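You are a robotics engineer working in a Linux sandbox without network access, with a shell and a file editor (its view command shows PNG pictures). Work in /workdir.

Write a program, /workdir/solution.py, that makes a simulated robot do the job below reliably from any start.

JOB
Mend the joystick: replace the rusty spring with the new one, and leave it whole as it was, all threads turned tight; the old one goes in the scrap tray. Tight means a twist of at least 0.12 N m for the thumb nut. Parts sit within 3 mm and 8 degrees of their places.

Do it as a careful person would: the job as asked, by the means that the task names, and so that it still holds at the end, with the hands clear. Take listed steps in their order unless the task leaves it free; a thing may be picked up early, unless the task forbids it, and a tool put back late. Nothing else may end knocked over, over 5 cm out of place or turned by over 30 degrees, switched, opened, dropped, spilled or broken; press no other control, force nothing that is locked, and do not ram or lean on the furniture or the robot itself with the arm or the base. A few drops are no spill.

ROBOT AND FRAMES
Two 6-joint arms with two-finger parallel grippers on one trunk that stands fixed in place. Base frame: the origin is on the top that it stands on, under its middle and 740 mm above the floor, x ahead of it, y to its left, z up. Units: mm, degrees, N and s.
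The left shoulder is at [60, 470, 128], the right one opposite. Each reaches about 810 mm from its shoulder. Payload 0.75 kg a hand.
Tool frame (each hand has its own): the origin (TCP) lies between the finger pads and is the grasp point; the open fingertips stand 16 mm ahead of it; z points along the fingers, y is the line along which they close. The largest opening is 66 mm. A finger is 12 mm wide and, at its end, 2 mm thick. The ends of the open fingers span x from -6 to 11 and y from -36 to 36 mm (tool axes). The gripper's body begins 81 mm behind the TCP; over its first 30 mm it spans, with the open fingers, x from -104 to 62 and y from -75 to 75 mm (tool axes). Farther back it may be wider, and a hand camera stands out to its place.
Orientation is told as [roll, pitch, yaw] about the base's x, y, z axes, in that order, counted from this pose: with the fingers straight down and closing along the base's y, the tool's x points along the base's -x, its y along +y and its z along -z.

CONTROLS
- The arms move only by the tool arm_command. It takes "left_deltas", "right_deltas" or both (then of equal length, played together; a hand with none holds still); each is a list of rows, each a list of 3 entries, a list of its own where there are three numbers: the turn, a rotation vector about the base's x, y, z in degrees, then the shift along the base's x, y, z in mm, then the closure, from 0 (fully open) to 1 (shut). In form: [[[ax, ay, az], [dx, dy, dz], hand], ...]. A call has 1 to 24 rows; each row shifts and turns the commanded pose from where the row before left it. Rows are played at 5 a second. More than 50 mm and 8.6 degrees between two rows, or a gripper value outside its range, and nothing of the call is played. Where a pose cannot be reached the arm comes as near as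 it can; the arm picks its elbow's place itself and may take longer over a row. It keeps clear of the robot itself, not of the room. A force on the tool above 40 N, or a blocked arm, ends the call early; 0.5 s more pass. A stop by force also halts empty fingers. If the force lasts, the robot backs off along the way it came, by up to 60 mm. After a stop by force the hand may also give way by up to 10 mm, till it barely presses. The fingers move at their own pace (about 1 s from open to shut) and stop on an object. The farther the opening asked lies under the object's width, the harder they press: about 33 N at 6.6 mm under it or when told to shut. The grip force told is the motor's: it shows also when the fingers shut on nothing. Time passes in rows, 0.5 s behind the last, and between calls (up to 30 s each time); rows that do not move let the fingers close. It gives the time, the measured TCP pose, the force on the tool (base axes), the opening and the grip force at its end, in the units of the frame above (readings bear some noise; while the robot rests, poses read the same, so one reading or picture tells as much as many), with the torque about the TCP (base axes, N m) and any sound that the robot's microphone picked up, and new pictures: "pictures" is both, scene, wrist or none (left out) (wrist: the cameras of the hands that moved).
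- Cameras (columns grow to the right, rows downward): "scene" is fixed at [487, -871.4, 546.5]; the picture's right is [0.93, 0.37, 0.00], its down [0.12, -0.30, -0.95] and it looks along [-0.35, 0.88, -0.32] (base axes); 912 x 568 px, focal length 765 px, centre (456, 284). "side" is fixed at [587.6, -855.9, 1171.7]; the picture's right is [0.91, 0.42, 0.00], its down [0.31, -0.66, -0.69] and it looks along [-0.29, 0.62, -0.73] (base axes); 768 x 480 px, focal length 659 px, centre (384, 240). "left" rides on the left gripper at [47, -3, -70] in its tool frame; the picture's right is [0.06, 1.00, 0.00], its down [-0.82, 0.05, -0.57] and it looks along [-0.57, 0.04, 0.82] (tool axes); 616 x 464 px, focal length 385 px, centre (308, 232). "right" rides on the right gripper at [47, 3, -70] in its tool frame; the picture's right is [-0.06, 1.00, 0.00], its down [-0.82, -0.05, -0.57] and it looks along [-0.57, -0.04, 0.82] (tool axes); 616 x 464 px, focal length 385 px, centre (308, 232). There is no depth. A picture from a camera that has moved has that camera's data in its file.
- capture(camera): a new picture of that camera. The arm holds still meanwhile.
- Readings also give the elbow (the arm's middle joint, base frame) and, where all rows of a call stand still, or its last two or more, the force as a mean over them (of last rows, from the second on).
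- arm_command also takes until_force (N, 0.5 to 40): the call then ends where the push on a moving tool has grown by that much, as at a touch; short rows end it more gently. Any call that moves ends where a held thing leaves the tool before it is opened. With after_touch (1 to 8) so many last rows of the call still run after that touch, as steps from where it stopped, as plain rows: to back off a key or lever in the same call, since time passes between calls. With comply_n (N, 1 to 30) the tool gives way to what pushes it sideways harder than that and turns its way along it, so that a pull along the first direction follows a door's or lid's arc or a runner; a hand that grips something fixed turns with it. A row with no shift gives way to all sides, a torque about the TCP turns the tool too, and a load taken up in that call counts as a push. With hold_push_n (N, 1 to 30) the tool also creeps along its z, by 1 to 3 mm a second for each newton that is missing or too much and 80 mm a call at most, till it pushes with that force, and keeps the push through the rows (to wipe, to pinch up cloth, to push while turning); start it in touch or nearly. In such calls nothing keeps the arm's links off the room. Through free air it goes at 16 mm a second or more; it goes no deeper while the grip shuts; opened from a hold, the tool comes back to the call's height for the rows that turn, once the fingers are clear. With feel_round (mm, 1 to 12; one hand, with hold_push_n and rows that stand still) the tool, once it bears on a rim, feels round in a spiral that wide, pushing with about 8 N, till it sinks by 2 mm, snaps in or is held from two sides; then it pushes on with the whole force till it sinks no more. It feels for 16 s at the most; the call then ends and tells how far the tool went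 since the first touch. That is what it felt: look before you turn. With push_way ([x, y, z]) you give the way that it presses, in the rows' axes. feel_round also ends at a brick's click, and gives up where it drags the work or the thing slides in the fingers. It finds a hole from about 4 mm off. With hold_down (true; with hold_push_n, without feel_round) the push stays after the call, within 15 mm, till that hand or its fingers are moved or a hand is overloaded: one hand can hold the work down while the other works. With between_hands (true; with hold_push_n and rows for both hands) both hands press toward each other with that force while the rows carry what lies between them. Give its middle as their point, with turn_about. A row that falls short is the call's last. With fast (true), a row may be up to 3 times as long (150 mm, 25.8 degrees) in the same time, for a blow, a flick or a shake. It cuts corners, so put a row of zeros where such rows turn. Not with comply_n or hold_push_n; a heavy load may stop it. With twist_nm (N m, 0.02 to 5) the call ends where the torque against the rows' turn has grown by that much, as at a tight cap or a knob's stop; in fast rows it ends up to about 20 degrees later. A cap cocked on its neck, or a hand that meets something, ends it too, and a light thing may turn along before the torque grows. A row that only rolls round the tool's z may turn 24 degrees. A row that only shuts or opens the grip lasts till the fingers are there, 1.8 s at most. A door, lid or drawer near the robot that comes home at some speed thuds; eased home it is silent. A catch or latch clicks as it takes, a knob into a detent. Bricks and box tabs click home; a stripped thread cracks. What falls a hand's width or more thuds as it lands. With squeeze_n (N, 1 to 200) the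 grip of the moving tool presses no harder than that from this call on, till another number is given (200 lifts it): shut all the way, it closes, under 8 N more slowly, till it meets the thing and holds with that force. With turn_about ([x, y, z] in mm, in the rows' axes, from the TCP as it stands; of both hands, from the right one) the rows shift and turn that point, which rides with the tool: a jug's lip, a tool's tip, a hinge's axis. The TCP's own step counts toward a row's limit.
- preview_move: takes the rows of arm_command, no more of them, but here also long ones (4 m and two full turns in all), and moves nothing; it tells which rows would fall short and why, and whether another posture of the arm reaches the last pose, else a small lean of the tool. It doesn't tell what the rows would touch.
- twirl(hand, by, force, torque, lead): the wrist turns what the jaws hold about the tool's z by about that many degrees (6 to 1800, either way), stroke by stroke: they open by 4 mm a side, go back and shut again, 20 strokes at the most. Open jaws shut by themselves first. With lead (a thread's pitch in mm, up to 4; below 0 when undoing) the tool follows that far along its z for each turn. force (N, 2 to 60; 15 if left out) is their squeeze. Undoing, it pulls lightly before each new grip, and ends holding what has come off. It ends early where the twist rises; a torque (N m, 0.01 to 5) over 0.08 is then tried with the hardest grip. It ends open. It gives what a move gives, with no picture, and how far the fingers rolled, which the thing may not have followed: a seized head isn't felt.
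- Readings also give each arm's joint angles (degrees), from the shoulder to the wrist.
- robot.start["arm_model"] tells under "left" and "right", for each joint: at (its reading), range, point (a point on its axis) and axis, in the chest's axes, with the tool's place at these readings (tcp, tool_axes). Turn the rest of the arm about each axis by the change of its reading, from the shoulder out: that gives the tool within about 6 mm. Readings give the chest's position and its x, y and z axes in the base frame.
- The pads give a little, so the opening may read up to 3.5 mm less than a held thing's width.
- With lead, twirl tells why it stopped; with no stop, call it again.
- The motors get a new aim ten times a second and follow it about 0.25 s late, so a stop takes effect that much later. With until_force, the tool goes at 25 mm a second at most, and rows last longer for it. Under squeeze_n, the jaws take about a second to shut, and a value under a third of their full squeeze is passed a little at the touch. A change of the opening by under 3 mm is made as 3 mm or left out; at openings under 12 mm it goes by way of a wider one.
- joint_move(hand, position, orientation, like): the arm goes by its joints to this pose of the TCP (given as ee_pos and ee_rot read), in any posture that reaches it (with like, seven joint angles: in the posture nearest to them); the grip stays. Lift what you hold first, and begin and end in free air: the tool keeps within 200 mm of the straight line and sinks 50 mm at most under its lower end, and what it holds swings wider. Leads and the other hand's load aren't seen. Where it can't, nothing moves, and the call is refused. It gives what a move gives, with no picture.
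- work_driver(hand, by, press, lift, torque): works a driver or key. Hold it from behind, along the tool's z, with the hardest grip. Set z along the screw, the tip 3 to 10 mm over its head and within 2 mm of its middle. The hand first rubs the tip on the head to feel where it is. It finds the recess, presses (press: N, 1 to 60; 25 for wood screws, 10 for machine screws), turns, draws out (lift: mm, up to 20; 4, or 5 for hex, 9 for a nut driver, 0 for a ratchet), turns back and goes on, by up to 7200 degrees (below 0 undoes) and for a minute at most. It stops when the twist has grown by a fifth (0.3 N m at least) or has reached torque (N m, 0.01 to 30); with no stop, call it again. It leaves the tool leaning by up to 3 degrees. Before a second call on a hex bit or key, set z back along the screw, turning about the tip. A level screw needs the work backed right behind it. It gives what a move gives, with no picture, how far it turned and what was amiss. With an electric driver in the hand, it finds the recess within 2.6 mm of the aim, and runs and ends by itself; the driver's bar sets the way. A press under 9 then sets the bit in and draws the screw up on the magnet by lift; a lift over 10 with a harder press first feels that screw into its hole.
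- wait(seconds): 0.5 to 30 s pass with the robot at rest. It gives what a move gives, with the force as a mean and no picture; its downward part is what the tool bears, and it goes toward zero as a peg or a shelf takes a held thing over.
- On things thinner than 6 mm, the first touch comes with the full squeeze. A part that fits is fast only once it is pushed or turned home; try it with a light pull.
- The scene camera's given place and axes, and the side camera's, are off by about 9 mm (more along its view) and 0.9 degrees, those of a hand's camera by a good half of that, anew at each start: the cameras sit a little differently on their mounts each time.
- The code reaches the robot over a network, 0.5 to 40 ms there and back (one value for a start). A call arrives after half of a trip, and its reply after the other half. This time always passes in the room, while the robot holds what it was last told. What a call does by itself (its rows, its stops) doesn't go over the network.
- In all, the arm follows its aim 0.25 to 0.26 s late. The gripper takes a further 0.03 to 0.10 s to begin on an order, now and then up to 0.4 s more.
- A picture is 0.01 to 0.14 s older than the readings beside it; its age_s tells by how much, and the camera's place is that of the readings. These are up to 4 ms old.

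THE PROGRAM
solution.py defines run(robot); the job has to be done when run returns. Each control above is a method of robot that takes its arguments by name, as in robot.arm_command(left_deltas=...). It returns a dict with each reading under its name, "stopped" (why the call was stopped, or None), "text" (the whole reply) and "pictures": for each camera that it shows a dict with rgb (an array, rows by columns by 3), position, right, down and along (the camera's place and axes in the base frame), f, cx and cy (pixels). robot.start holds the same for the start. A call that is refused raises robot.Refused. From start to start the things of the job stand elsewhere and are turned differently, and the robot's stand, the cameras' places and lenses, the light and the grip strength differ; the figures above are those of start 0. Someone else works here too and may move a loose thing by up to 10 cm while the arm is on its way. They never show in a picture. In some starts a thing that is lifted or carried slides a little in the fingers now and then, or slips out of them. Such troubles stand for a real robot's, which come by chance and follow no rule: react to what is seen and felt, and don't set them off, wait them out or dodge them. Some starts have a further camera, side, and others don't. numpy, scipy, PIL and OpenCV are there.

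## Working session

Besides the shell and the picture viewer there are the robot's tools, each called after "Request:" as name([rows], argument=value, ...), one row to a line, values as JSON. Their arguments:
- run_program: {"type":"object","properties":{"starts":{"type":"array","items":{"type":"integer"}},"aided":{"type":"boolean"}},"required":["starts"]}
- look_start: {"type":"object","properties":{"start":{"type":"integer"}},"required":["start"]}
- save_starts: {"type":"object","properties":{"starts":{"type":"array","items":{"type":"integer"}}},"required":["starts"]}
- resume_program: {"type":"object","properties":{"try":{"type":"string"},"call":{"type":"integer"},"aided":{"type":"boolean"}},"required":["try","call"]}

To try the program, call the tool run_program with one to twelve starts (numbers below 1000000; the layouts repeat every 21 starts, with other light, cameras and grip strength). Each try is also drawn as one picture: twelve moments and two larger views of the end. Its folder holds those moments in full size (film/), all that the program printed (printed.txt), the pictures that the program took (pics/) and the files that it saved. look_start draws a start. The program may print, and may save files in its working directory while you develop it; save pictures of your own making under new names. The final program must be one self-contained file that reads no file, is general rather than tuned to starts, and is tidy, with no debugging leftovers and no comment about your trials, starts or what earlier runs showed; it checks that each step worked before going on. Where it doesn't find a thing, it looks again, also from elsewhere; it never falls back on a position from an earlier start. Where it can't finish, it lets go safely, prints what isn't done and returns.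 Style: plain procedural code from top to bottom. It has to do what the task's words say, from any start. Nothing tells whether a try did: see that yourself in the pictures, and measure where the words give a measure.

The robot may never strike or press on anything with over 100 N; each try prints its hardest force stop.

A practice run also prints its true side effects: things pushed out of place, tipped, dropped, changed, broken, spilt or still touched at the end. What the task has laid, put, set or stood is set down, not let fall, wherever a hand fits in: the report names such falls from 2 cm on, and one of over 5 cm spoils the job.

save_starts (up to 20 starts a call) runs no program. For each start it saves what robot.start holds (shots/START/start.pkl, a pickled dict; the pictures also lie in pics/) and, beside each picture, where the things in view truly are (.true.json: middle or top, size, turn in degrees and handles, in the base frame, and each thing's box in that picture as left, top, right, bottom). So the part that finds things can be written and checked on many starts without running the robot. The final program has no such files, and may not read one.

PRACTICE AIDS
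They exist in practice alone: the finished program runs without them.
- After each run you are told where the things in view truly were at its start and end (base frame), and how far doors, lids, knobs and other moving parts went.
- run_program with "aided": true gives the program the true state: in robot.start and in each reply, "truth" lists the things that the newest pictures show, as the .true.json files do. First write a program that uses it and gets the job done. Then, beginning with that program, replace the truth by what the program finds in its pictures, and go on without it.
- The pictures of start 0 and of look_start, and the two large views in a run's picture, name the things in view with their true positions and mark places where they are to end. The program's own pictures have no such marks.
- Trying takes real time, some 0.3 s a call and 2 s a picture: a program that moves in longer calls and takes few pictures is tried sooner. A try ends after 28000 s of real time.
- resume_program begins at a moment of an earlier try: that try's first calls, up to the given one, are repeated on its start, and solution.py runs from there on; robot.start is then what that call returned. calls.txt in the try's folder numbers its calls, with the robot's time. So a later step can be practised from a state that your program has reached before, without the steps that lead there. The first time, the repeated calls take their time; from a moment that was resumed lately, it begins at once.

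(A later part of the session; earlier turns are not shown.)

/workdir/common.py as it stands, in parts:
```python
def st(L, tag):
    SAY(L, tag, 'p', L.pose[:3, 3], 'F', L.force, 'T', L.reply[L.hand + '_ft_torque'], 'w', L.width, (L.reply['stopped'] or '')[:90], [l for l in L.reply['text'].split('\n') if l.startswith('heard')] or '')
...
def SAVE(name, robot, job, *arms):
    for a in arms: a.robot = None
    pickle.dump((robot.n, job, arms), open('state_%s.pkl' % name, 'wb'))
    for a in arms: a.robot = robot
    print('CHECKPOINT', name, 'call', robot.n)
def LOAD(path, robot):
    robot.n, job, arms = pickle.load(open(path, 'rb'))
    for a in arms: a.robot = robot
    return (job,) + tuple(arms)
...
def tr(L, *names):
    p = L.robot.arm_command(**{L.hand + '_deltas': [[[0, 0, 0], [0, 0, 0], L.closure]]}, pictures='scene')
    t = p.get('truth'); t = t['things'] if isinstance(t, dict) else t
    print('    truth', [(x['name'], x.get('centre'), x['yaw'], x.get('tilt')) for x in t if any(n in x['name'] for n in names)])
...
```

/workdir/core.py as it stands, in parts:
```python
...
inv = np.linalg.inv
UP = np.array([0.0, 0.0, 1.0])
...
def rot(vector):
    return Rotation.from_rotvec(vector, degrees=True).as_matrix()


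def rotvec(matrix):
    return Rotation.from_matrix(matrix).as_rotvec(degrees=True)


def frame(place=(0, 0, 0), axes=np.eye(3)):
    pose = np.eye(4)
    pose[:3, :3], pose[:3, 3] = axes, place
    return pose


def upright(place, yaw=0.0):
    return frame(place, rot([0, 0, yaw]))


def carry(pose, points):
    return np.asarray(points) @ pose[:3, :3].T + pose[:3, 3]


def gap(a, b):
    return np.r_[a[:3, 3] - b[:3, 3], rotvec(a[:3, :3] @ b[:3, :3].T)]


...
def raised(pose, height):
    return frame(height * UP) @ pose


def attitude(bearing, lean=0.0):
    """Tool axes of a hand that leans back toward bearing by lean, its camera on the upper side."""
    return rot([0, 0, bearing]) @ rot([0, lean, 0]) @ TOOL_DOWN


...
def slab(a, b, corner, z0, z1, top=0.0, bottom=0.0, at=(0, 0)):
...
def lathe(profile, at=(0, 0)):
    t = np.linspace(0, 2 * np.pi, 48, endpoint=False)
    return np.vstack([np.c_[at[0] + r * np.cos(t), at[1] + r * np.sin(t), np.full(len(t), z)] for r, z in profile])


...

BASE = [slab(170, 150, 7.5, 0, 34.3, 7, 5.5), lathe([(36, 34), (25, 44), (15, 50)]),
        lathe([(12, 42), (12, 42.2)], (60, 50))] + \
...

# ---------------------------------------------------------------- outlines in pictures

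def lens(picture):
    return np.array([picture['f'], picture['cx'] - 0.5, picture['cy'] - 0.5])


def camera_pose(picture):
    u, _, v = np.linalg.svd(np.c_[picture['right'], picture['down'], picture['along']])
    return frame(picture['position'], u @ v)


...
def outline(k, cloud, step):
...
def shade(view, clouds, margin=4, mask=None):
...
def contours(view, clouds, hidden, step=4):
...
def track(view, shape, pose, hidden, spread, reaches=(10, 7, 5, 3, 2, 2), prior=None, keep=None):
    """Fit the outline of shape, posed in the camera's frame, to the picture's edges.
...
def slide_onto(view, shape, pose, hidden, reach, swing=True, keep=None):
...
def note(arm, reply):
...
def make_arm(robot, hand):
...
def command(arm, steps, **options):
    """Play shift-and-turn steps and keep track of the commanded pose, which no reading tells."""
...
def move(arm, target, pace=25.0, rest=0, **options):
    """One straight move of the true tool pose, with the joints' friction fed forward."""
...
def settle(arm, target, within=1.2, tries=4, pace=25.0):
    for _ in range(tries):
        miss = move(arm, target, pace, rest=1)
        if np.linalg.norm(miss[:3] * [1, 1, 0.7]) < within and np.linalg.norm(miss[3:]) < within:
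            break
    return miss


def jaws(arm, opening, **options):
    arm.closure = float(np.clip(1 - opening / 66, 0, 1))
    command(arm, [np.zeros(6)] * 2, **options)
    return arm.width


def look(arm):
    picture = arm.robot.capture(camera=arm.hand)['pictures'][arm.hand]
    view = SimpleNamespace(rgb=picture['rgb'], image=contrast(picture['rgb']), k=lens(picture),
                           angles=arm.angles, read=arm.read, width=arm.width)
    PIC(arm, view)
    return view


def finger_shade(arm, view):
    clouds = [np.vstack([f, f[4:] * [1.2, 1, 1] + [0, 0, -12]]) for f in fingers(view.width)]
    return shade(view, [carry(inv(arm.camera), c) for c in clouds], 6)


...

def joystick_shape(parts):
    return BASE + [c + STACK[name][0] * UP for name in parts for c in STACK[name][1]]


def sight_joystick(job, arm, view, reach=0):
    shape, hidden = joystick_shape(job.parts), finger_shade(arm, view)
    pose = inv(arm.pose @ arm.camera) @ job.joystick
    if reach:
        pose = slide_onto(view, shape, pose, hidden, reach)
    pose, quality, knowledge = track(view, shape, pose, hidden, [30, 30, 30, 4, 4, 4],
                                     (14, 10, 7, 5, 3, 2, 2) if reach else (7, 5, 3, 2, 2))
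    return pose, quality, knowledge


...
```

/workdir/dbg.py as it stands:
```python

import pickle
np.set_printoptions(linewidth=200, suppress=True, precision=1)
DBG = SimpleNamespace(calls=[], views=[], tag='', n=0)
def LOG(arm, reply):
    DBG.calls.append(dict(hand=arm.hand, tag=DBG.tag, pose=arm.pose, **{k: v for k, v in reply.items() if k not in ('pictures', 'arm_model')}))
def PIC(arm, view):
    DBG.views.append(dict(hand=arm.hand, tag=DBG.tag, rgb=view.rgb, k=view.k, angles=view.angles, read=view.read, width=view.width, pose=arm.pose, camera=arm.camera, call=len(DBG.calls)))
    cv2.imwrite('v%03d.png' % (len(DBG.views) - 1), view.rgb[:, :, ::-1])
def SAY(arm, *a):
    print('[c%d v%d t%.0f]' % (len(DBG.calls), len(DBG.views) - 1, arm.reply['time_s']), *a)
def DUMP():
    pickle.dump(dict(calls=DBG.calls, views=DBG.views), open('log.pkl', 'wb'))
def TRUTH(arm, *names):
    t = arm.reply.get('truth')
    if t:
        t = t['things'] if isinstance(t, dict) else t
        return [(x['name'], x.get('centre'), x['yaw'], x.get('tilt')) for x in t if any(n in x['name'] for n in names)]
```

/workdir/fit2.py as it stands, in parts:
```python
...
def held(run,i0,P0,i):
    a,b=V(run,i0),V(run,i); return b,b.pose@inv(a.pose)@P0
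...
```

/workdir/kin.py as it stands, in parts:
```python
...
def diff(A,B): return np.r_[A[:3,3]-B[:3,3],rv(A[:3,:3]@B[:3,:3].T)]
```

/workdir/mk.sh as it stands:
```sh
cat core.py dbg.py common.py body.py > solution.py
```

View /workdir/tmp/m.png

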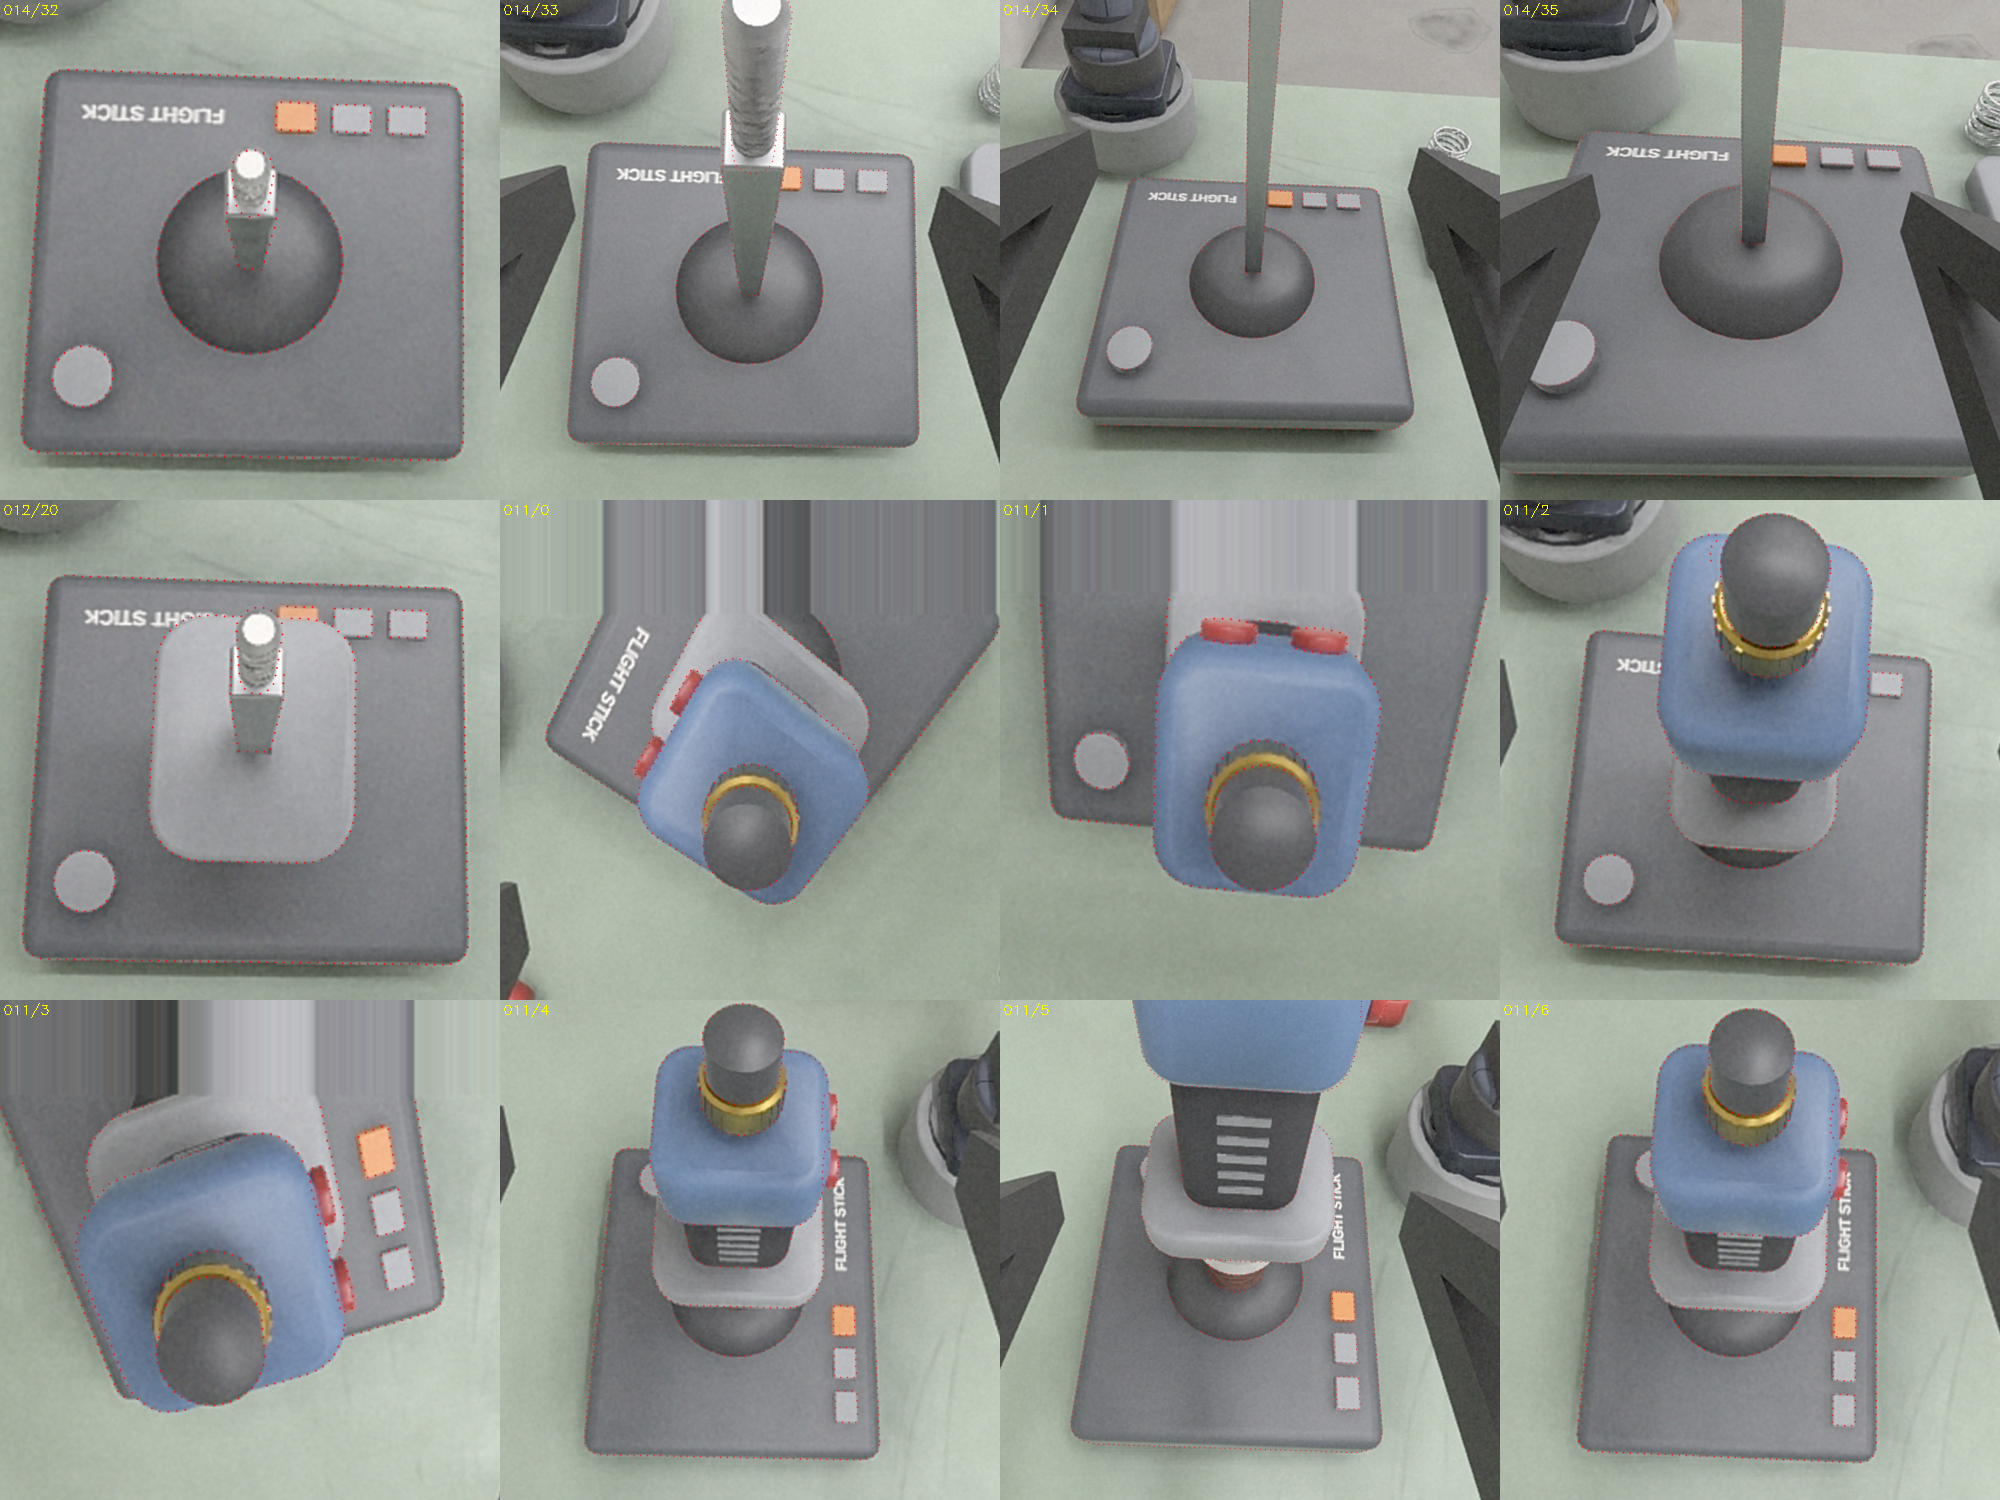

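```bash
cd /workdir
python3 - <<'E'
s=open('core.py').read()
a=s.index("BASE = [slab"); b=s.index("# ---------------------------------------------------------------- outlines")
s=s[:a]+'''def head_button(x):
    points = lathe([(5.4, -24), (5.4, -26.2), (4.6, -27)])
    return points[:, [0, 2, 1]] + [x, 0, 18]


BASE = [slab(170, 150, 8.7, 0, 36, 8.3, 9), lathe([(36, 36), (33.2, 41), (26, 45.5), (16, 49), (8, 50)]),
        lathe([(11, 44)], (60, 45))] + [slab(15.2, 11.2, 1, 39.3, 39.3, at=(x, -56.4)) for x in (-16, -38, -60)]
STACK = {
    'spring': (50, [lathe([(15, 1.5), (15, 28.5), (14.5, 29.6), (13.5, 30)])], [lathe([(12.2, 28.5)])]),
    'cup': (80, [lathe([(19, 0), (19, 9.5), (12, 16)])], [lathe([(12, 16)]), lathe([(6.8, 16)])]),
    'collar': (96, [lathe([(13.1, 16)])], [lathe([(6.8, 16)])]),
    'rest': (112, [slab(56, 68, 14, 0, 16, 2, 2)], [slab(9.8, 9.8, 0, 16, 16)]),
    'grip': (128, [slab(32, 40, 11, 0, 60, 2, 2)], [slab(9.8, 9.8, 0, 60, 60)]),
    'head': (188, [head_button(9), head_button(-9), slab(44, 48, 10, 0, 32, 5, 4.3)], [slab(9.8, 9.8, 0, 32, 32)]),
    'nut': (221, [lathe([(10.4, 5), (10.4, 14.3), (9.3, 16)])], [lathe([(3.25, 16)])]),
    'cap': (238, [lathe([(9, 0), (9, 13), (7.7, 15), (6.4, 16)])], []),
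}
SHOULDER, STUD = 214.5, 247.0


'''+s[b:]
a=s.index("def joystick_shape"); b=s.index("def sight_joystick")
s=s[:a]+'''def joystick_shape(parts):
    shape = BASE + [c + STACK[name][0] * UP for name in parts for c in STACK[name][1]]
    top = shape[-1][:, 2].max() if parts else 50
    if top < SHOULDER:
        shape.append(slab(8.9, 8.9, 0.5, top, SHOULDER))
    if top < STUD:
        shape.append(lathe([(3, max(top, SHOULDER)), (3, STUD - 0.7), (2.3, STUD)]))
    return shape


'''+s[b:]
open('core.py','w').write(s)
E
cat > body.py <<'E'
def grasp(name, bearing):
    if name in ('spring', 'cup', 'collar', 'rest'):
        R = attitude(bearing, 44)
        return frame(rot([0, 0, bearing]) @ [-1.5, 0, 12 if name == 'spring' else 2] - R @ [-2.6, 0, 17], R)
    return frame([0, 0, dict(grip=53, head=27, nut=19, cap=19)[name]], attitude(bearing))
def overlay(v, shapes):
    im = cv2.resize(v.rgb[:, :, ::-1], None, fx=2, fy=2, interpolation=cv2.INTER_CUBIC)
    for shape, pose, hidden in shapes:
        for p in contours(v, [carry(pose, c) for c in shape], hidden)[1]: cv2.circle(im, tuple(((p + .5) * 2).astype(int)), 1, (0, 0, 255), -1)
    cv2.imwrite('o%03d.png' % (len(DBG.views) - 1), im)
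def see(L, name, pose, spread, reach=0, v=None):
    v = v or look(L); shape = STACK[name][1] + STACK[name][2]; hid = finger_shade(L, v); eye = L.pose @ L.camera
    p0 = inv(eye) @ pose
    p = slide_onto(v, shape, p0, hid, reach) if reach else p0
    p, q, _ = track(v, shape, p, hid, spread, (7, 5, 3, 2, 2), p0)
    overlay(v, [(shape, p, hid)])
    print('  see', name, 'q %.2f' % q, gap(eye @ p, pose))
    return eye @ p, v
def resight(job, L, name=None):
    v = look(L); hid = finger_shade(L, v); eye = L.pose @ L.camera; extra = []
    if name:
        P, _ = see(L, name, L.pose @ L.held, [2, 2, 2, 1, 1, 2], v=v); L.held = inv(L.pose) @ P
        sh = STACK[name][1] + STACK[name][2]
        extra = [(sh, inv(eye) @ P, hid)]
        hid = shade(v, [carry(inv(eye) @ P, np.vstack([c, c * [1, 1, 0]])) for c in sh], 5, hid)
    shape = [c - STUD * UP for c in joystick_shape(job.parts)]
    p0 = inv(eye) @ raised(job.joystick, STUD)
    p, q, _ = track(v, shape, p0, hid, [4, 4, 1, .15, .15, 2], (7, 5, 3, 2, 2))
    overlay(v, extra + [(shape, p, hid)])
    J = eye @ p
    print('  resight q %.2f' % q, gap(J, raised(job.joystick, STUD)))
    job.joystick = upright([J[0, 3], J[1, 3], 0], np.degrees(np.arctan2(J[1, 0], J[0, 0])))
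def pick(L, name, xy, yaw, b):
    P = upright([xy[0], xy[1], 0], yaw); G = grasp(name, b - yaw)
    t = P @ G; jaws(L, 66)
    move(L, frame([t[0, 3], t[1, 3], 290], t[:3, :3])); move(L, raised(t, 50), rest=3)
    P, _ = see(L, name, P, [15, 15, 1, .5, .5, 5 if name in ('rest', 'grip', 'head') else .01], 50)
    P = upright([P[0, 3], P[1, 3], 0], np.degrees(np.arctan2(P[1, 0], P[0, 0])))
    settle(L, raised(P @ G, 20)); print(settle(L, P @ G, pace=6, within=1.5)); jaws(L, 0); st(L, name)
    L.held = inv(L.pose) @ P; L.held[1, 3] = 0
    move(L, raised(L.pose, 20), pace=8, rest=3)
    P, _ = see(L, name, L.pose @ L.held, [2, 2, 1, 1, 1, 3 if name in ('rest', 'grip', 'head') else .01], 15); L.held = inv(L.pose) @ P
    move(L, raised(L.pose, 250), pace=25)
def goal(job, L, name, z, b):
    yaw = b + 90
    P = raised(job.joystick, z)
    if name not in ('rest', 'grip', 'head'):
        h = inv(L.held)[:3, :3]; P = upright(P[:3, 3], b - np.degrees(np.arctan2(h[1, 1], h[0, 1])) + 90)
    return P @ inv(L.held)
def where(job, L):
    return gap(L.pose @ L.held, job.joystick)
def main(robot):
    job, L = LOAD('/workdir/runs/014_start1/state_bare.pkl', robot)
    resight(job, L)
    for name, xy, yaw, b in [('spring', (303, -20), -90, 10), ('cup', (303, 39), -90, 0), ('collar', (303, 100), -90, -20), ('rest', (91, 249), -90, 0), ('grip', (298, 200), -92, 0), ('head', (280, 291), -90, 0)]:
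        pick(L, name, xy, yaw, b)
        g = lambda z: goal(job, L, name, z, 0)
        move(L, g(275)); move(L, g(255), rest=3); resight(job, L, name)
        print(settle(L, g(251), within=0.8), where(job, L))
        SAVE(name, robot, job, L)
        for z in (243, 230, 218, 211):
            move(L, g(z), pace=4, rest=1); st(L, 'z %d %s' % (z, where(job, L)))
        if where(job, L)[2] > 212.5:
            command(L, [np.zeros(6)] * 2, hold_push_n=6, feel_round=3, push_way=[0, 0, -1]); st(L, 'feel %s' % where(job, L)); extra(L)
        look(L)
        z = where(job, L)[2]
        if z > 212.5: return
        while z > STACK[name][0] + 1:
            z = max(z - 25, STACK[name][0] - 1)
            move(L, g(z), pace=5, rest=1); st(L, 'z %d %s' % (z, where(job, L)))
        jaws(L, 66); job.parts.append(name)
        t = L.pose.copy()
        move(L, raised(t, 20), pace=8); move(L, frame([t[0, 3] + 4, t[1, 3], max(210, t[2, 3] + 40)], t[:3, :3]), rest=3); resight(job, L)
        move(L, frame([t[0, 3] + 4, t[1, 3], 290], t[:3, :3]))
        tr(L, name, 'base')
    SAVE('stacked', robot, job, L)
E
sh mk.sh
```

```text
(no output)
```

Request:
resume_program(try="014_start1", call=314, aided=true)

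```text
start 1: the program crashed; ended at 438 s after 3 calls; force stops 0; side effects: none; picture: runs/015_start1/film.png
truly, at the start (base frame, mm): new spring middle [22.0, 248.0, 15.0], turned -38.0 degrees; spring cup middle [150.0, 100.0, 88.0], turned -90.0 degrees; spacer collar middle [150.0, 100.0, 104.0], turned -90.0 degrees; hand rest middle [150.0, 100.0, 120.0], turned -90.0 degrees; rubber grip middle [150.0, 100.0, 158.0], turned -90.0 degrees; stick head middle [148.0, 100.0, 204.0], turned -90.0 degrees; thumb nut middle [150.0, 100.0, 229.0], turned -90.0 degrees; end cap middle [150.0, 100.0, 246.0], turned -90.0 degrees; rusty spring middle [150.0, 100.0, 65.0], turned -90.0 degrees; scrap top [80.0, -200.0, 4.0], turned -90.0 degrees; pliers middle [453.0, -443.0, 8.0], turned -75.0 degrees; joystick leaflet middle [484.0, 341.0, 133.0], turned -96.0 degrees; torch middle [600.0, -400.0, 22.0], turned -100.0 degrees; joystick base middle [150.0, 100.0, 123.0], turned -90.0 degrees
truly, at the end (base frame, mm): new spring middle [22.0, 248.0, 15.0], turned -38.0 degrees; spring cup middle [303.0, 39.0, 8.0], turned -29.0 degrees; spacer collar middle [306.0, 100.0, 8.0], turned -29.0 degrees; hand rest middle [93.0, 249.0, 8.0], turned -90.0 degrees; rubber grip middle [300.0, 200.0, 30.0], turned -93.0 degrees; stick head middle [283.0, 291.0, 16.0], turned -91.0 degrees; thumb nut middle [219.0, 306.0, 8.0], turned -108.0 degrees; rusty spring middle [304.0, -21.0, 15.0], turned -29.0 degrees; scrap top [80.0, -200.0, 4.0], turned -90.0 degrees; joystick base middle [151.0, 102.0, 123.0], turned -89.0 degrees; pliers middle [453.0, -443.0, 8.0], turned -75.0 degrees; scrap tray middle [80.0, -200.0, 13.0], turned -90.0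 degrees; torch middle [600.0, -400.0, 22.0], turned -100.0 degrees
  resight q 0.92 [-1.4 -0.3  0.2  0.  -0.   0.2]
Traceback (most recent call last):
  File "solution.py", line 468, in run
    try: main(Counted(robot))
         ~~~~^^^^^^^^^^^^^^^^
  File "solution.py", line 542, in main
    pick(L, name, xy, yaw, b)
    ~~~~^^^^^^^^^^^^^^^^^^^^^
  File "solution.py", line 522, in pick
    move(L, frame([t[0, 3], t[1, 3], 290], t[:3, :3])); move(L, raised(t, 50), rest=3)
    ~~~~^^^^^^^^^^^^^^^^^^^^^^^^^^^^^^^^^^^^^^^^^^^^^^
  File "solution.py", line 337, in move
    command(arm, steps + [np.zeros(6)] * rest, **options)
    ~~~~~~~^^^^^^^^^^^^^^^^^^^^^^^^^^^^^^^^^^^^^^^^^^^^^^
  File "solution.py", line 302, in command
    stopped = note(arm, arm.robot.arm_command(**{arm.hand + '_deltas': rows}, **options))['stopped']
                        ~~~~~~~~~~~~~~~~~~~~~^^^^^^^^^^^^^^^^^^^^^^^^^^^^^^^^^^^^^^^^^^^
  File "solution.py", line 455, in g
    r = f(*a, **k); s.n += 1
Refused: row 7 steps farther than a row can; nothing moved
```

```bash
cd /workdir && cat > tmp/post.py <<'E'
import pickle
exec(open('/workdir/core.py').read())
ims=[]
for s,c in ((1,'scene'),(11,'scene'),(9,'scene'),(7,'side'),(12,'side'),(0,'side')):
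    p=pickle.load(open(f'/workdir/shots/{s}/start.pkl','rb'))['pictures'][c]
    im=np.ascontiguousarray((255*(p['rgb']/255.)**0.7).astype(np.uint8)[:,:,::-1]); k=lens(p); T=inv(camera_pose(p))
    def d(c,col):
        o=outline(k,carry(T,c),4)
        if o: cv2.polylines(im,[o[3].astype(np.int32)],True,col,1)
    d(lathe([(50,0),(50,60)]),(0,0,255)); d(lathe([(40,60),(40,100)],(-5,0)),(0,0,255))
    d(np.vstack([lathe([(19,100)],(-15,0)),lathe([(19,500)],(-200,0))]),(0,0,255))
    for y in (470,-470):
        d(lathe([(75,0),(75,80)],(60,y)),(0,255,255)); d(lathe([(55,80),(55,160)],(60,y)),(0,255,255)); d(slab(210,200,10,0,20,at=(60,y)),(255,255,0))
    ims.append(cv2.resize(im,(912,568)))
cv2.imwrite('/workdir/tmp/m.png',np.vstack([np.hstack(ims[i:i+2]) for i in (0,2,4)]))
E
python3 tmp/post.py
```

```text
(no output)
```

View /workdir/tmp/m.png

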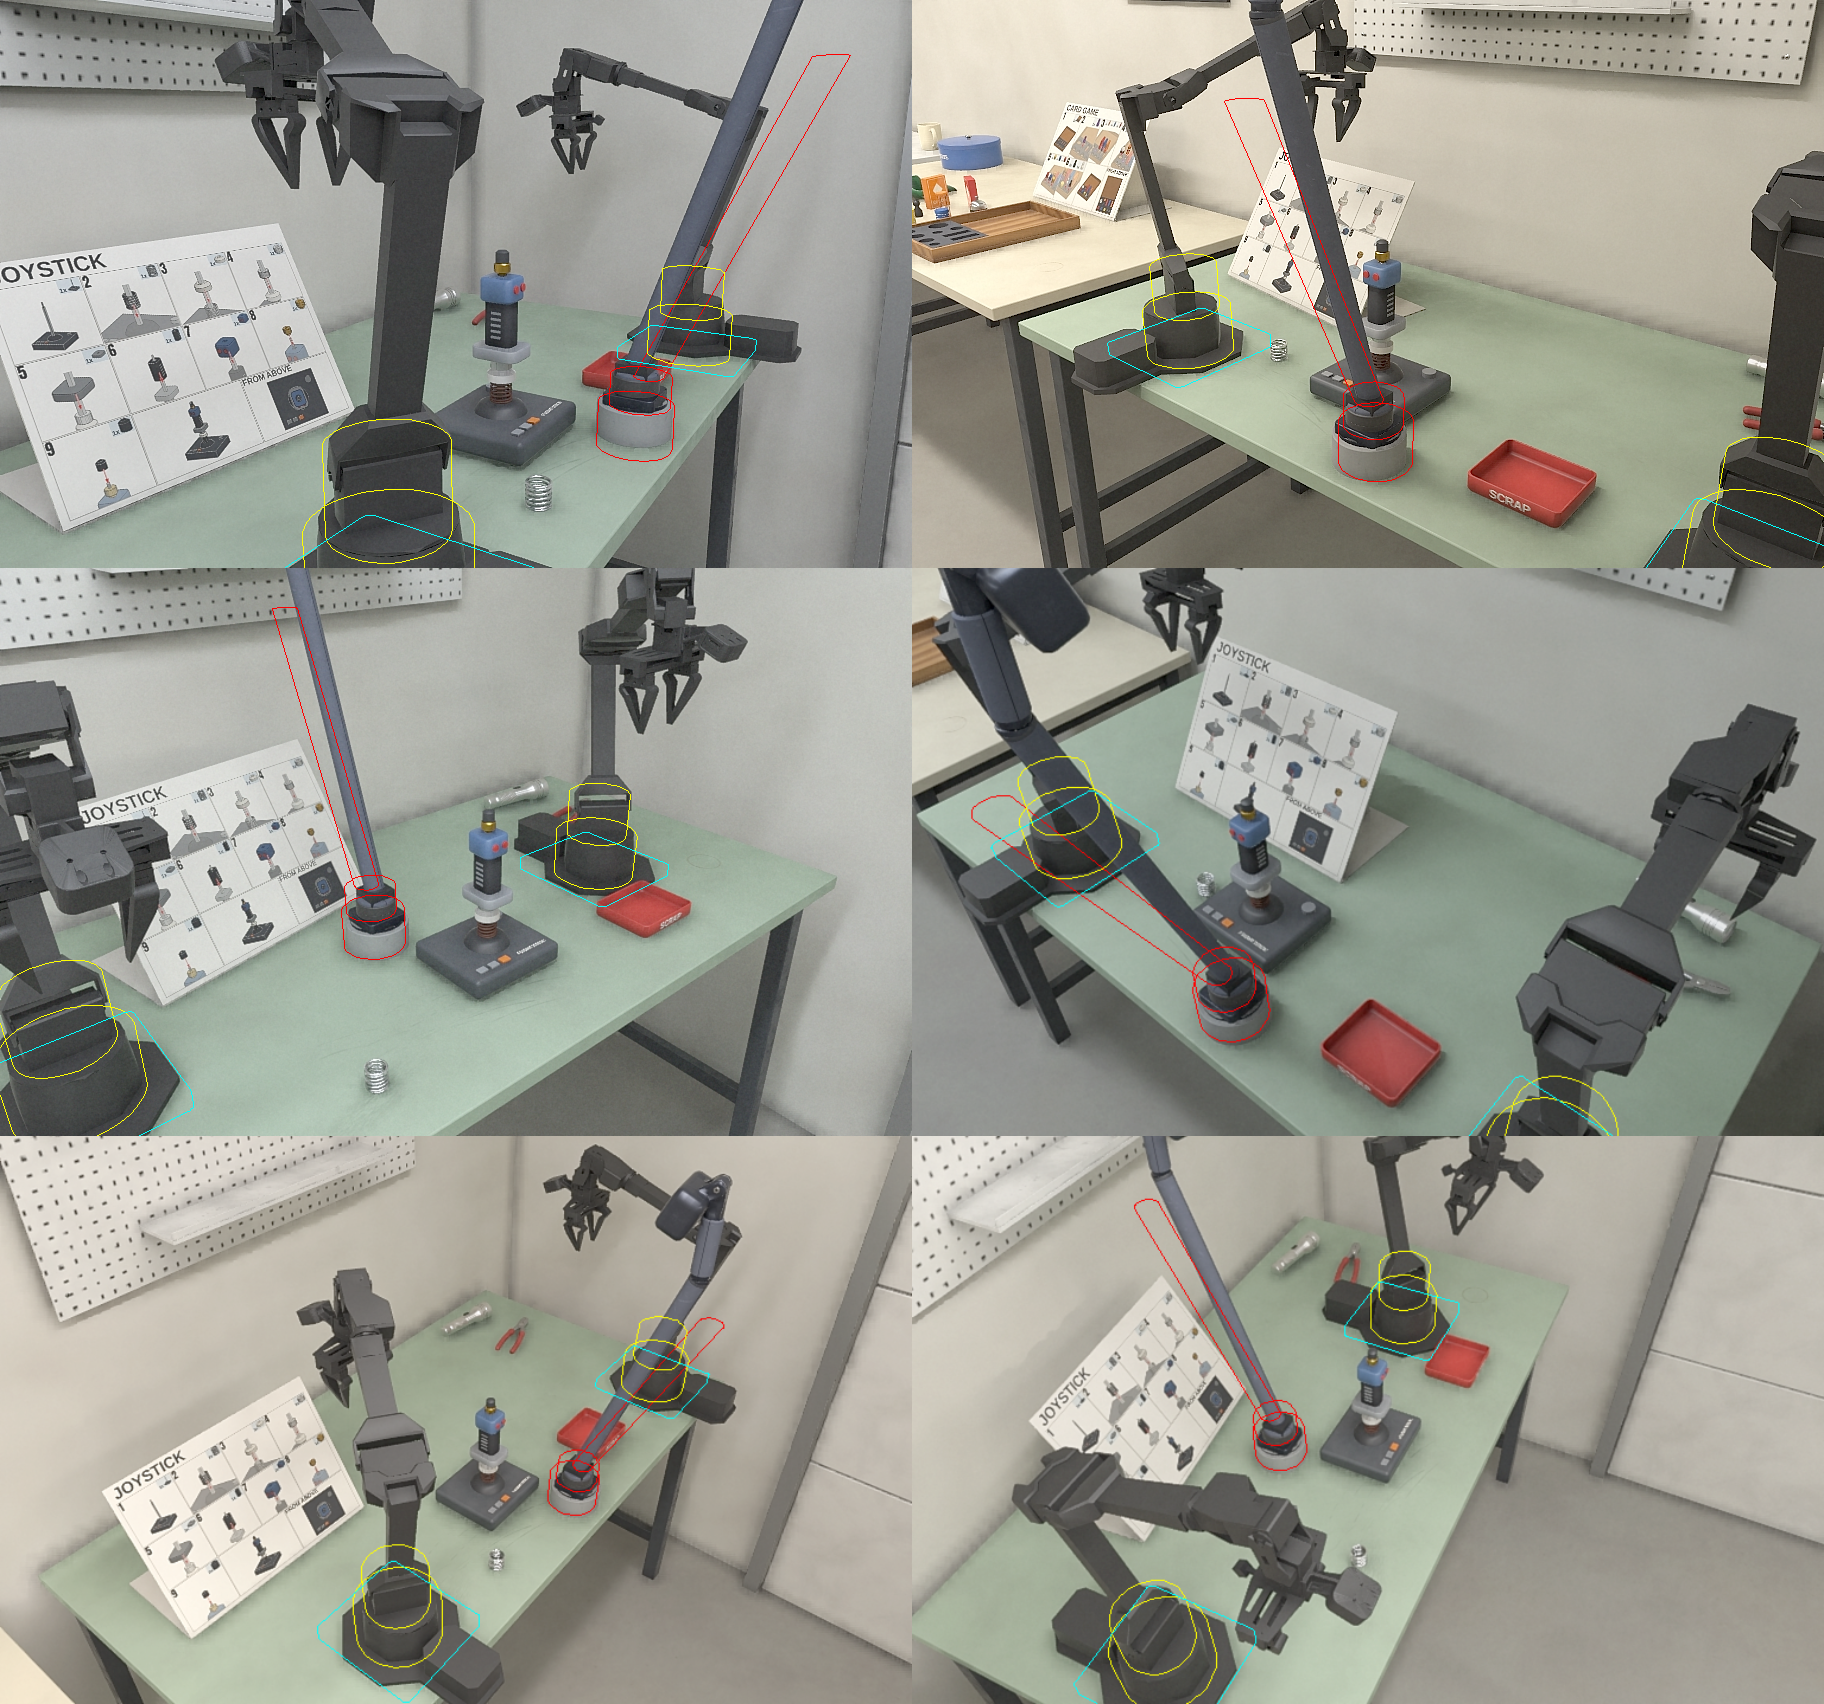

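```bash
cd /workdir
cat > plan.py <<'E'


# ---------------------------------------------------------------- room to move

CELL = 4.0
GRID = np.stack(np.meshgrid(np.arange(-320, 720, CELL), np.arange(-720, 720, CELL), indexing='ij'), -1)
HAND = np.array([(-3, y, -93, 26) for y in (-55, -18, 18, 55)] +
                [(50, 0, -84, 14), (-95, 0, -120, 32), (-55, 0, -128, 24), (-10, 0, -125, 30), (0, 0, -162, 32)], float)
FINGER = np.array([(2, 2, 12, 6), (1, 4, 0, 9), (0, 8, -18, 15), (0, 14, -42, 22), (0, 14, -66, 22)], float)


def block(place, radius, top, half=(0, 0), bottom=-50.0):
    """An upright box with rounded corners; with no half sizes, a cylinder."""
    return SimpleNamespace(pose=place if np.ndim(place) == 2 else frame([*place, 0]), radius=radius, half=half,
                           bottom=bottom, top=top)


def robot_blocks():
    blocks = [block((0, 0), 50, 60), block((-3, 0), 40, 100)]
    blocks += [block((24 - 0.32 * z, 0), 28, z + 30, bottom=z - 30) for z in range(130, 560, 60)]
    for y in (470, -470):
        blocks += [block((60, y), 108, 15), block((60, y), 75, 85), block((60, y), 55, 165),
                   block((-70, y), 10, 55, (65, 45))]
    return blocks


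def block_around(pose, points):
    half = abs(points[:, :2]).max(0)
    radius = min(half) if np.ptp(half) < 1 else 8.0
    return block(pose, radius, carry(pose, points)[:, 2].max(), half - radius)


def known_blocks(job, skip=()):
    blocks = robot_blocks() + [block(job.joystick, 8, 45, (77, 67))]
    if 'stick' not in skip:
        blocks.append(block(job.joystick, 10, 255))
        blocks += [block_around(raised(job.joystick, PARTS[n].seat), PARTS[n].hull) for n in job.stacked]
    if job.tray is not None and 'tray' not in skip:
        blocks.append(block(job.tray, 8, 26, (57, 47)))
    return blocks + [block_around(pose, PARTS[n].hull) for n, pose in job.loose.items() if n not in skip]


def beside(thing, points):
    own = abs((points[..., :2] - thing.pose[:2, 3]) @ thing.pose[:2, :2]) - thing.half
    return np.hypot(*np.moveaxis(np.maximum(own, 0), -1, 0)) - thing.radius


def cells(points):
    index = np.round((points[..., :2] - GRID[0, 0]) / CELL).astype(int)
    return tuple(np.moveaxis(np.clip(index, 0, np.array(GRID.shape[:2]) - 1), -1, 0))


def distance(job, points, skip=()):
    z, at = points[..., 2], cells(points)
    best = np.min([np.hypot(away[at], np.maximum(z - top, 0)) for away, top in job.clutter], 0)
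    for thing in known_blocks(job, skip):
        above = np.maximum(np.maximum(z - thing.top, thing.bottom - z), 0)
        best = np.minimum(best, np.hypot(np.maximum(beside(thing, points), 0), above))
    return best


def posture(arm, poses):
    """Joint angles for tool poses in closed form, with the elbow's and the wrist's places."""
    model = arm.model
    shoulder, elbow, wrist = (np.array(model['point'][j]) + 128 * UP for j in (1, 3, 5))
    upper, fore = np.linalg.norm(elbow - shoulder), np.linalg.norm(wrist - elbow)
    ahead = np.cross(model['axis'][1], UP)
    rise = [np.arctan2(v[2], v @ ahead) for v in (elbow - shoulder, wrist - elbow)]
    wrist = poses[..., :3, 3] - poses[..., :3, 2] * np.linalg.norm(wrist - 128 * UP - model['tcp'])
    x, y, z = np.moveaxis(wrist - shoulder, -1, 0)
    span, heading = np.sqrt(x * x + y * y + z * z), np.arctan2(y, x)
    corner = lambda a, b: np.arccos(np.clip((a * a + span * span - b * b) / (2 * a * span), -1, 1))
    first, second = np.arcsin(z / span) + corner(upper, fore), np.arcsin(z / span) - corner(fore, upper)
    toward = lambda slope: np.stack([np.cos(heading) * np.cos(slope), np.sin(heading) * np.cos(slope), np.sin(slope)], -1)
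    along, under = toward(second), toward(second - np.pi / 2)
    tool = [poses[..., :3, i] for i in range(3)]
    dot = lambda a, b: (a * b).sum(-1)
    angles = np.degrees(np.stack([
        heading, rise[0] - first, first - second - rise[0] + rise[1],
        np.arctan2(dot(tool[2], np.cross(along, under)), dot(tool[2], under)),
        np.arccos(np.clip(dot(tool[2], along), -1, 1)),
        np.arctan2(dot(along, tool[1]), -dot(along, tool[0]))], -1))
    angles[..., 1:3] += [model['at'][1], model['at'][3]]
    return angles, shoulder + upper * toward(first), wrist


def hand_balls(width, load=None):
    balls = [HAND] + [(FINGER + [0, width / 2, 0, 0]) * [1, side, 1, 1] for side in (-1, 1)]
    return np.vstack(balls + ([load] if load is not None else []))


def room(job, arm, poses, balls, skip=()):
    """For each tool pose, the millimetres that the arm has to spare; joint limits count in too."""
    angles, elbow, wrist = posture(arm, poses)
    low, high = np.array([-170, -100, 30, -165, 12, -173]), np.array([170, 66, 155, 165, 123, 173])
    spare = 6 * np.minimum(angles - low, high - angles).min(-1)
    points = np.einsum('...ij,kj->...ki', poses[..., :3, :3], balls[:, :3]) + poses[..., None, :3, 3]
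    forearm = wrist[..., None, :] + (elbow - wrist)[..., None, :] * np.linspace(0, 0.8, 6)[:, None]
    spare = np.minimum(spare, (distance(job, points, skip) - balls[:, 3]).min(-1))
    return np.minimum(spare, distance(job, forearm).min(-1) - 34)


def column(pose, rise, count=5):
    return np.stack([frame(h * UP) @ pose for h in np.linspace(0, rise, count)], -3)


def bearing_of(pose):
    return np.degrees(np.arctan2(-pose[0, 1], pose[1, 1]))


def line(start, end, pace=25.0, swing=None):
    """Poses along a straight line, the tool swinging about the vertical by swing on the way."""
    swing = (bearing_of(end) - bearing_of(start) + 180) % 360 - 180 if swing is None else swing
    tilt, shift = rotvec(rot(-swing * UP) @ end[:3, :3] @ start[:3, :3].T), end[:3, 3] - start[:3, 3]
    count = int(np.ceil(max(np.linalg.norm(shift) / pace, np.hypot(swing, np.linalg.norm(tilt)) / 7, 1)))
    share = np.arange(1, count + 1)[:, None] / count
    poses = np.tile(np.eye(4), (count, 1, 1))
    poses[:, :3, :3] = rot(share * swing * UP) @ rot(share * tilt) @ start[:3, :3]
    poses[:, :3, 3] = start[:3, 3] + share * shift
    return poses


def route(job, arm, start, end, balls):
    """The shortest clear way up, across and down from start to end, or None."""
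    wanted = min(22, room(job, arm, np.array([start, end]), balls).min() - 2)
    turn = (bearing_of(end) - bearing_of(start) + 180) % 360 - 180
    rises = (0, 40, 90, 150, 210, 270, 330)
    best, best_spare = None, 4
    for up, down in sorted(((a, b) for a in rises for b in rises), key=sum):
        a, b = raised(start, up), raised(end, down)
        if max(a[2, 3], b[2, 3]) > max(start[2, 3], end[2, 3], 400):
            continue
        for swing in (turn, turn - np.copysign(360, turn)):
            path = np.concatenate([line(start, a), line(a, b, swing=swing), line(b, end)])
            if abs(np.diff(posture(arm, path)[0], axis=0)).max() > 30:
                continue
            spare = room(job, arm, path, balls).min()
            if spare >= wanted > 0:
                return path
            if spare > best_spare:
                best, best_spare = path, spare
    return best
E
python3 - <<'E'
s=open('core.py').read()
a=s.index("STACK = {"); b=s.index("# ---------------------------------------------------------------- outlines")
s=s[:a]+'''SHOULDER, STUD = 214.5, 247.0
LEAN = 44.0


def part(seat, body, marks, lean, pad, height, keyed=False):
    """seat: its underside's height on the stick; pad: the tool point that grips its axis at that height."""
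    hull = np.vstack(body)
    return SimpleNamespace(seat=seat, body=body, shape=body + marks, hull=np.vstack([hull, hull * [1, 1, 0]]), lean=lean,
                           pad=np.array(pad, float), height=height, keyed=keyed, width=np.ptp(hull[:, 0]))


SPRING = part(50, [lathe([(15, 1.5), (15, 28.5), (14.5, 29.6), (13.5, 30)])], [lathe([(12.2, 28.5)])], LEAN, (2, 0, 12), 18)
PARTS = {
    'old spring': SPRING,
    'new spring': SPRING,
    'cup': part(80, [lathe([(19, 0), (19, 9.5), (12, 16)])], [lathe([(12, 16)]), lathe([(6.8, 16)])], LEAN, (-3.7, 0, 16), 2),
    'collar': part(96, [lathe([(13.1, 16)])], [lathe([(6.8, 16)])], LEAN, (-3.7, 0, 16), 2.5),
    'rest': part(112, [slab(56, 68, 14, 0, 16, 2, 2)], [slab(9.8, 9.8, 0, 16, 16)], LEAN, (-3.7, 0, 16), 2, True),
    'grip': part(128, [slab(32, 40, 11, 0, 60, 2, 2)], [slab(9.8, 9.8, 0, 60, 60)], 0, (2, 0, 0), 53, True),
    'head': part(188, [head_button(9), head_button(-9), slab(44, 48, 10, 0, 32, 5, 4.3)], [slab(9.8, 9.8, 0, 32, 32)],
                 0, (2, 0, 0), 27, True),
    'nut': part(221, [lathe([(10.4, 5), (10.4, 14.3), (9.3, 16)])], [lathe([(3.25, 16)])], 0, (0, 0, 0), 19.5),
    'cap': part(238, [lathe([(9, 0), (9, 13), (7.7, 15), (6.4, 16)])], [], 0, (2, 0, 0), 19),
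}
ORDER = ['cup', 'collar', 'rest', 'grip', 'head', 'nut', 'cap']


'''+s[b:]
s=s.replace("c + STACK[name][0] * UP for name in parts for c in STACK[name][1]","c + PARTS[name].seat * UP for name in parts for c in PARTS[name].body")
open('core.py','w').write(s)
E
cat > tmp/p1.py <<'E'
import pickle
exec(open('/workdir/core.py').read()); exec(open('/workdir/plan.py').read())
np.set_printoptions(linewidth=200, suppress=True, precision=1)
LOG=lambda *a:None
s=pickle.load(open('/workdir/shots/1/start.pkl','rb'))
rb=SimpleNamespace(start=s); L=make_arm(rb,'left'); R=make_arm(rb,'right')
for run in ('014','011'):
  for c in pickle.load(open(f'/workdir/runs/{run}_start1/log.pkl','rb'))['calls'][::18]:
    note(L,c); print(L.angles,posture(L,L.read)[0],posture(L,L.read)[1]-c['left_elbow'])
print(R.angles,posture(R,R.read)[0])
E
python3 tmp/p1.py
```

```text
[ 57.3  15.9  72.6  41.1 113.1  64.4] [-57.3  15.9  72.6 -41.1 113.1 -64.5] [ 0.4 -0.3  0.2]
[ 51.1  10.7 135.5  35.8  67.8  25.6] [-51.2  10.7 135.5 -35.8  67.7 -25.7] [-0.4  0.1 -0.1]
[57.6 19.6 92.4 36.3 93.2 49.7] [-57.6  19.5  92.4 -36.2  93.1 -49.7] [-0.2 -0.2 -0.1]
[ 57.5  15.7  69.5  41.2 114.5  67. ] [-57.5  15.7  69.5 -41.2 114.5 -67. ] [ 0.7 -0.  -0.4]
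[44.1 30.  98.8 56.2 53.1 66.6] [-44.1  29.9  98.9 -56.2  53.1 -66.6] [-0.7 -0.1  0.3]
[57.4 22.1 95.6 36.4 88.6 46.1] [-57.4  22.1  95.6 -36.4  88.6 -46.1] [ 0.6 -0.6 -0.4]
[49.1 37.3 86.3 54.3 52.6 74.6] [-49.1  37.2  86.4 -54.4  52.5 -74.7] [-0.1 -0.2 -0.2]
[ 35.2 -18.6  82.2   0.  117.4  35.1] [-35.3 -18.6  82.2   0.  117.4 -35.2] [ 0.1 -0.6  0.3]
[ 57.  -12.2 148.2   0.2  43.3  55.4] [-57.1 -12.2 148.2  -0.1  43.3 -55.5] [ 0.1  0.5 -0. ]
[ 76.9   4.3  82.2   0.5  92.4 159. ] [ -76.9    4.3   82.2   -0.4   92.4 -159.1] [-0.5  0.6 -0.3]
[ 77.    4.1  81.7   0.3  92.8 159. ] [ -77.     4.    81.8   -0.3   92.8 -159. ] [0.1 0.5 0.2]
[  76.9    3.9   81.8    0.2   93.2 -160.1] [-76.9   3.9  81.8  -0.2  93.3 160.1] [ 0.3 -0.1  0.1]
[  76.6    3.9   81.4    0.7   93.2 -160.7] [-76.6   4.   81.4  -0.7  93.3 160.6] [0.5 0.1 0.2]
[  76.4    3.8   81.1   -0.1   92.3 -112. ] [-76.4   3.8  81.2  -0.   92.3 112. ] [-0.2 -0.2  0.4]
[  76.8    4.2   80.6    0.4   93.5 -160.4] [-76.7   4.3  80.5  -0.5  93.6 160.4] [-0.1 -0.7 -0.2]
[ -0.2 -19.   91.1   0.  109.    0.2] [ -0.2 -19.1  91.1   0.  109.    0.3]
```

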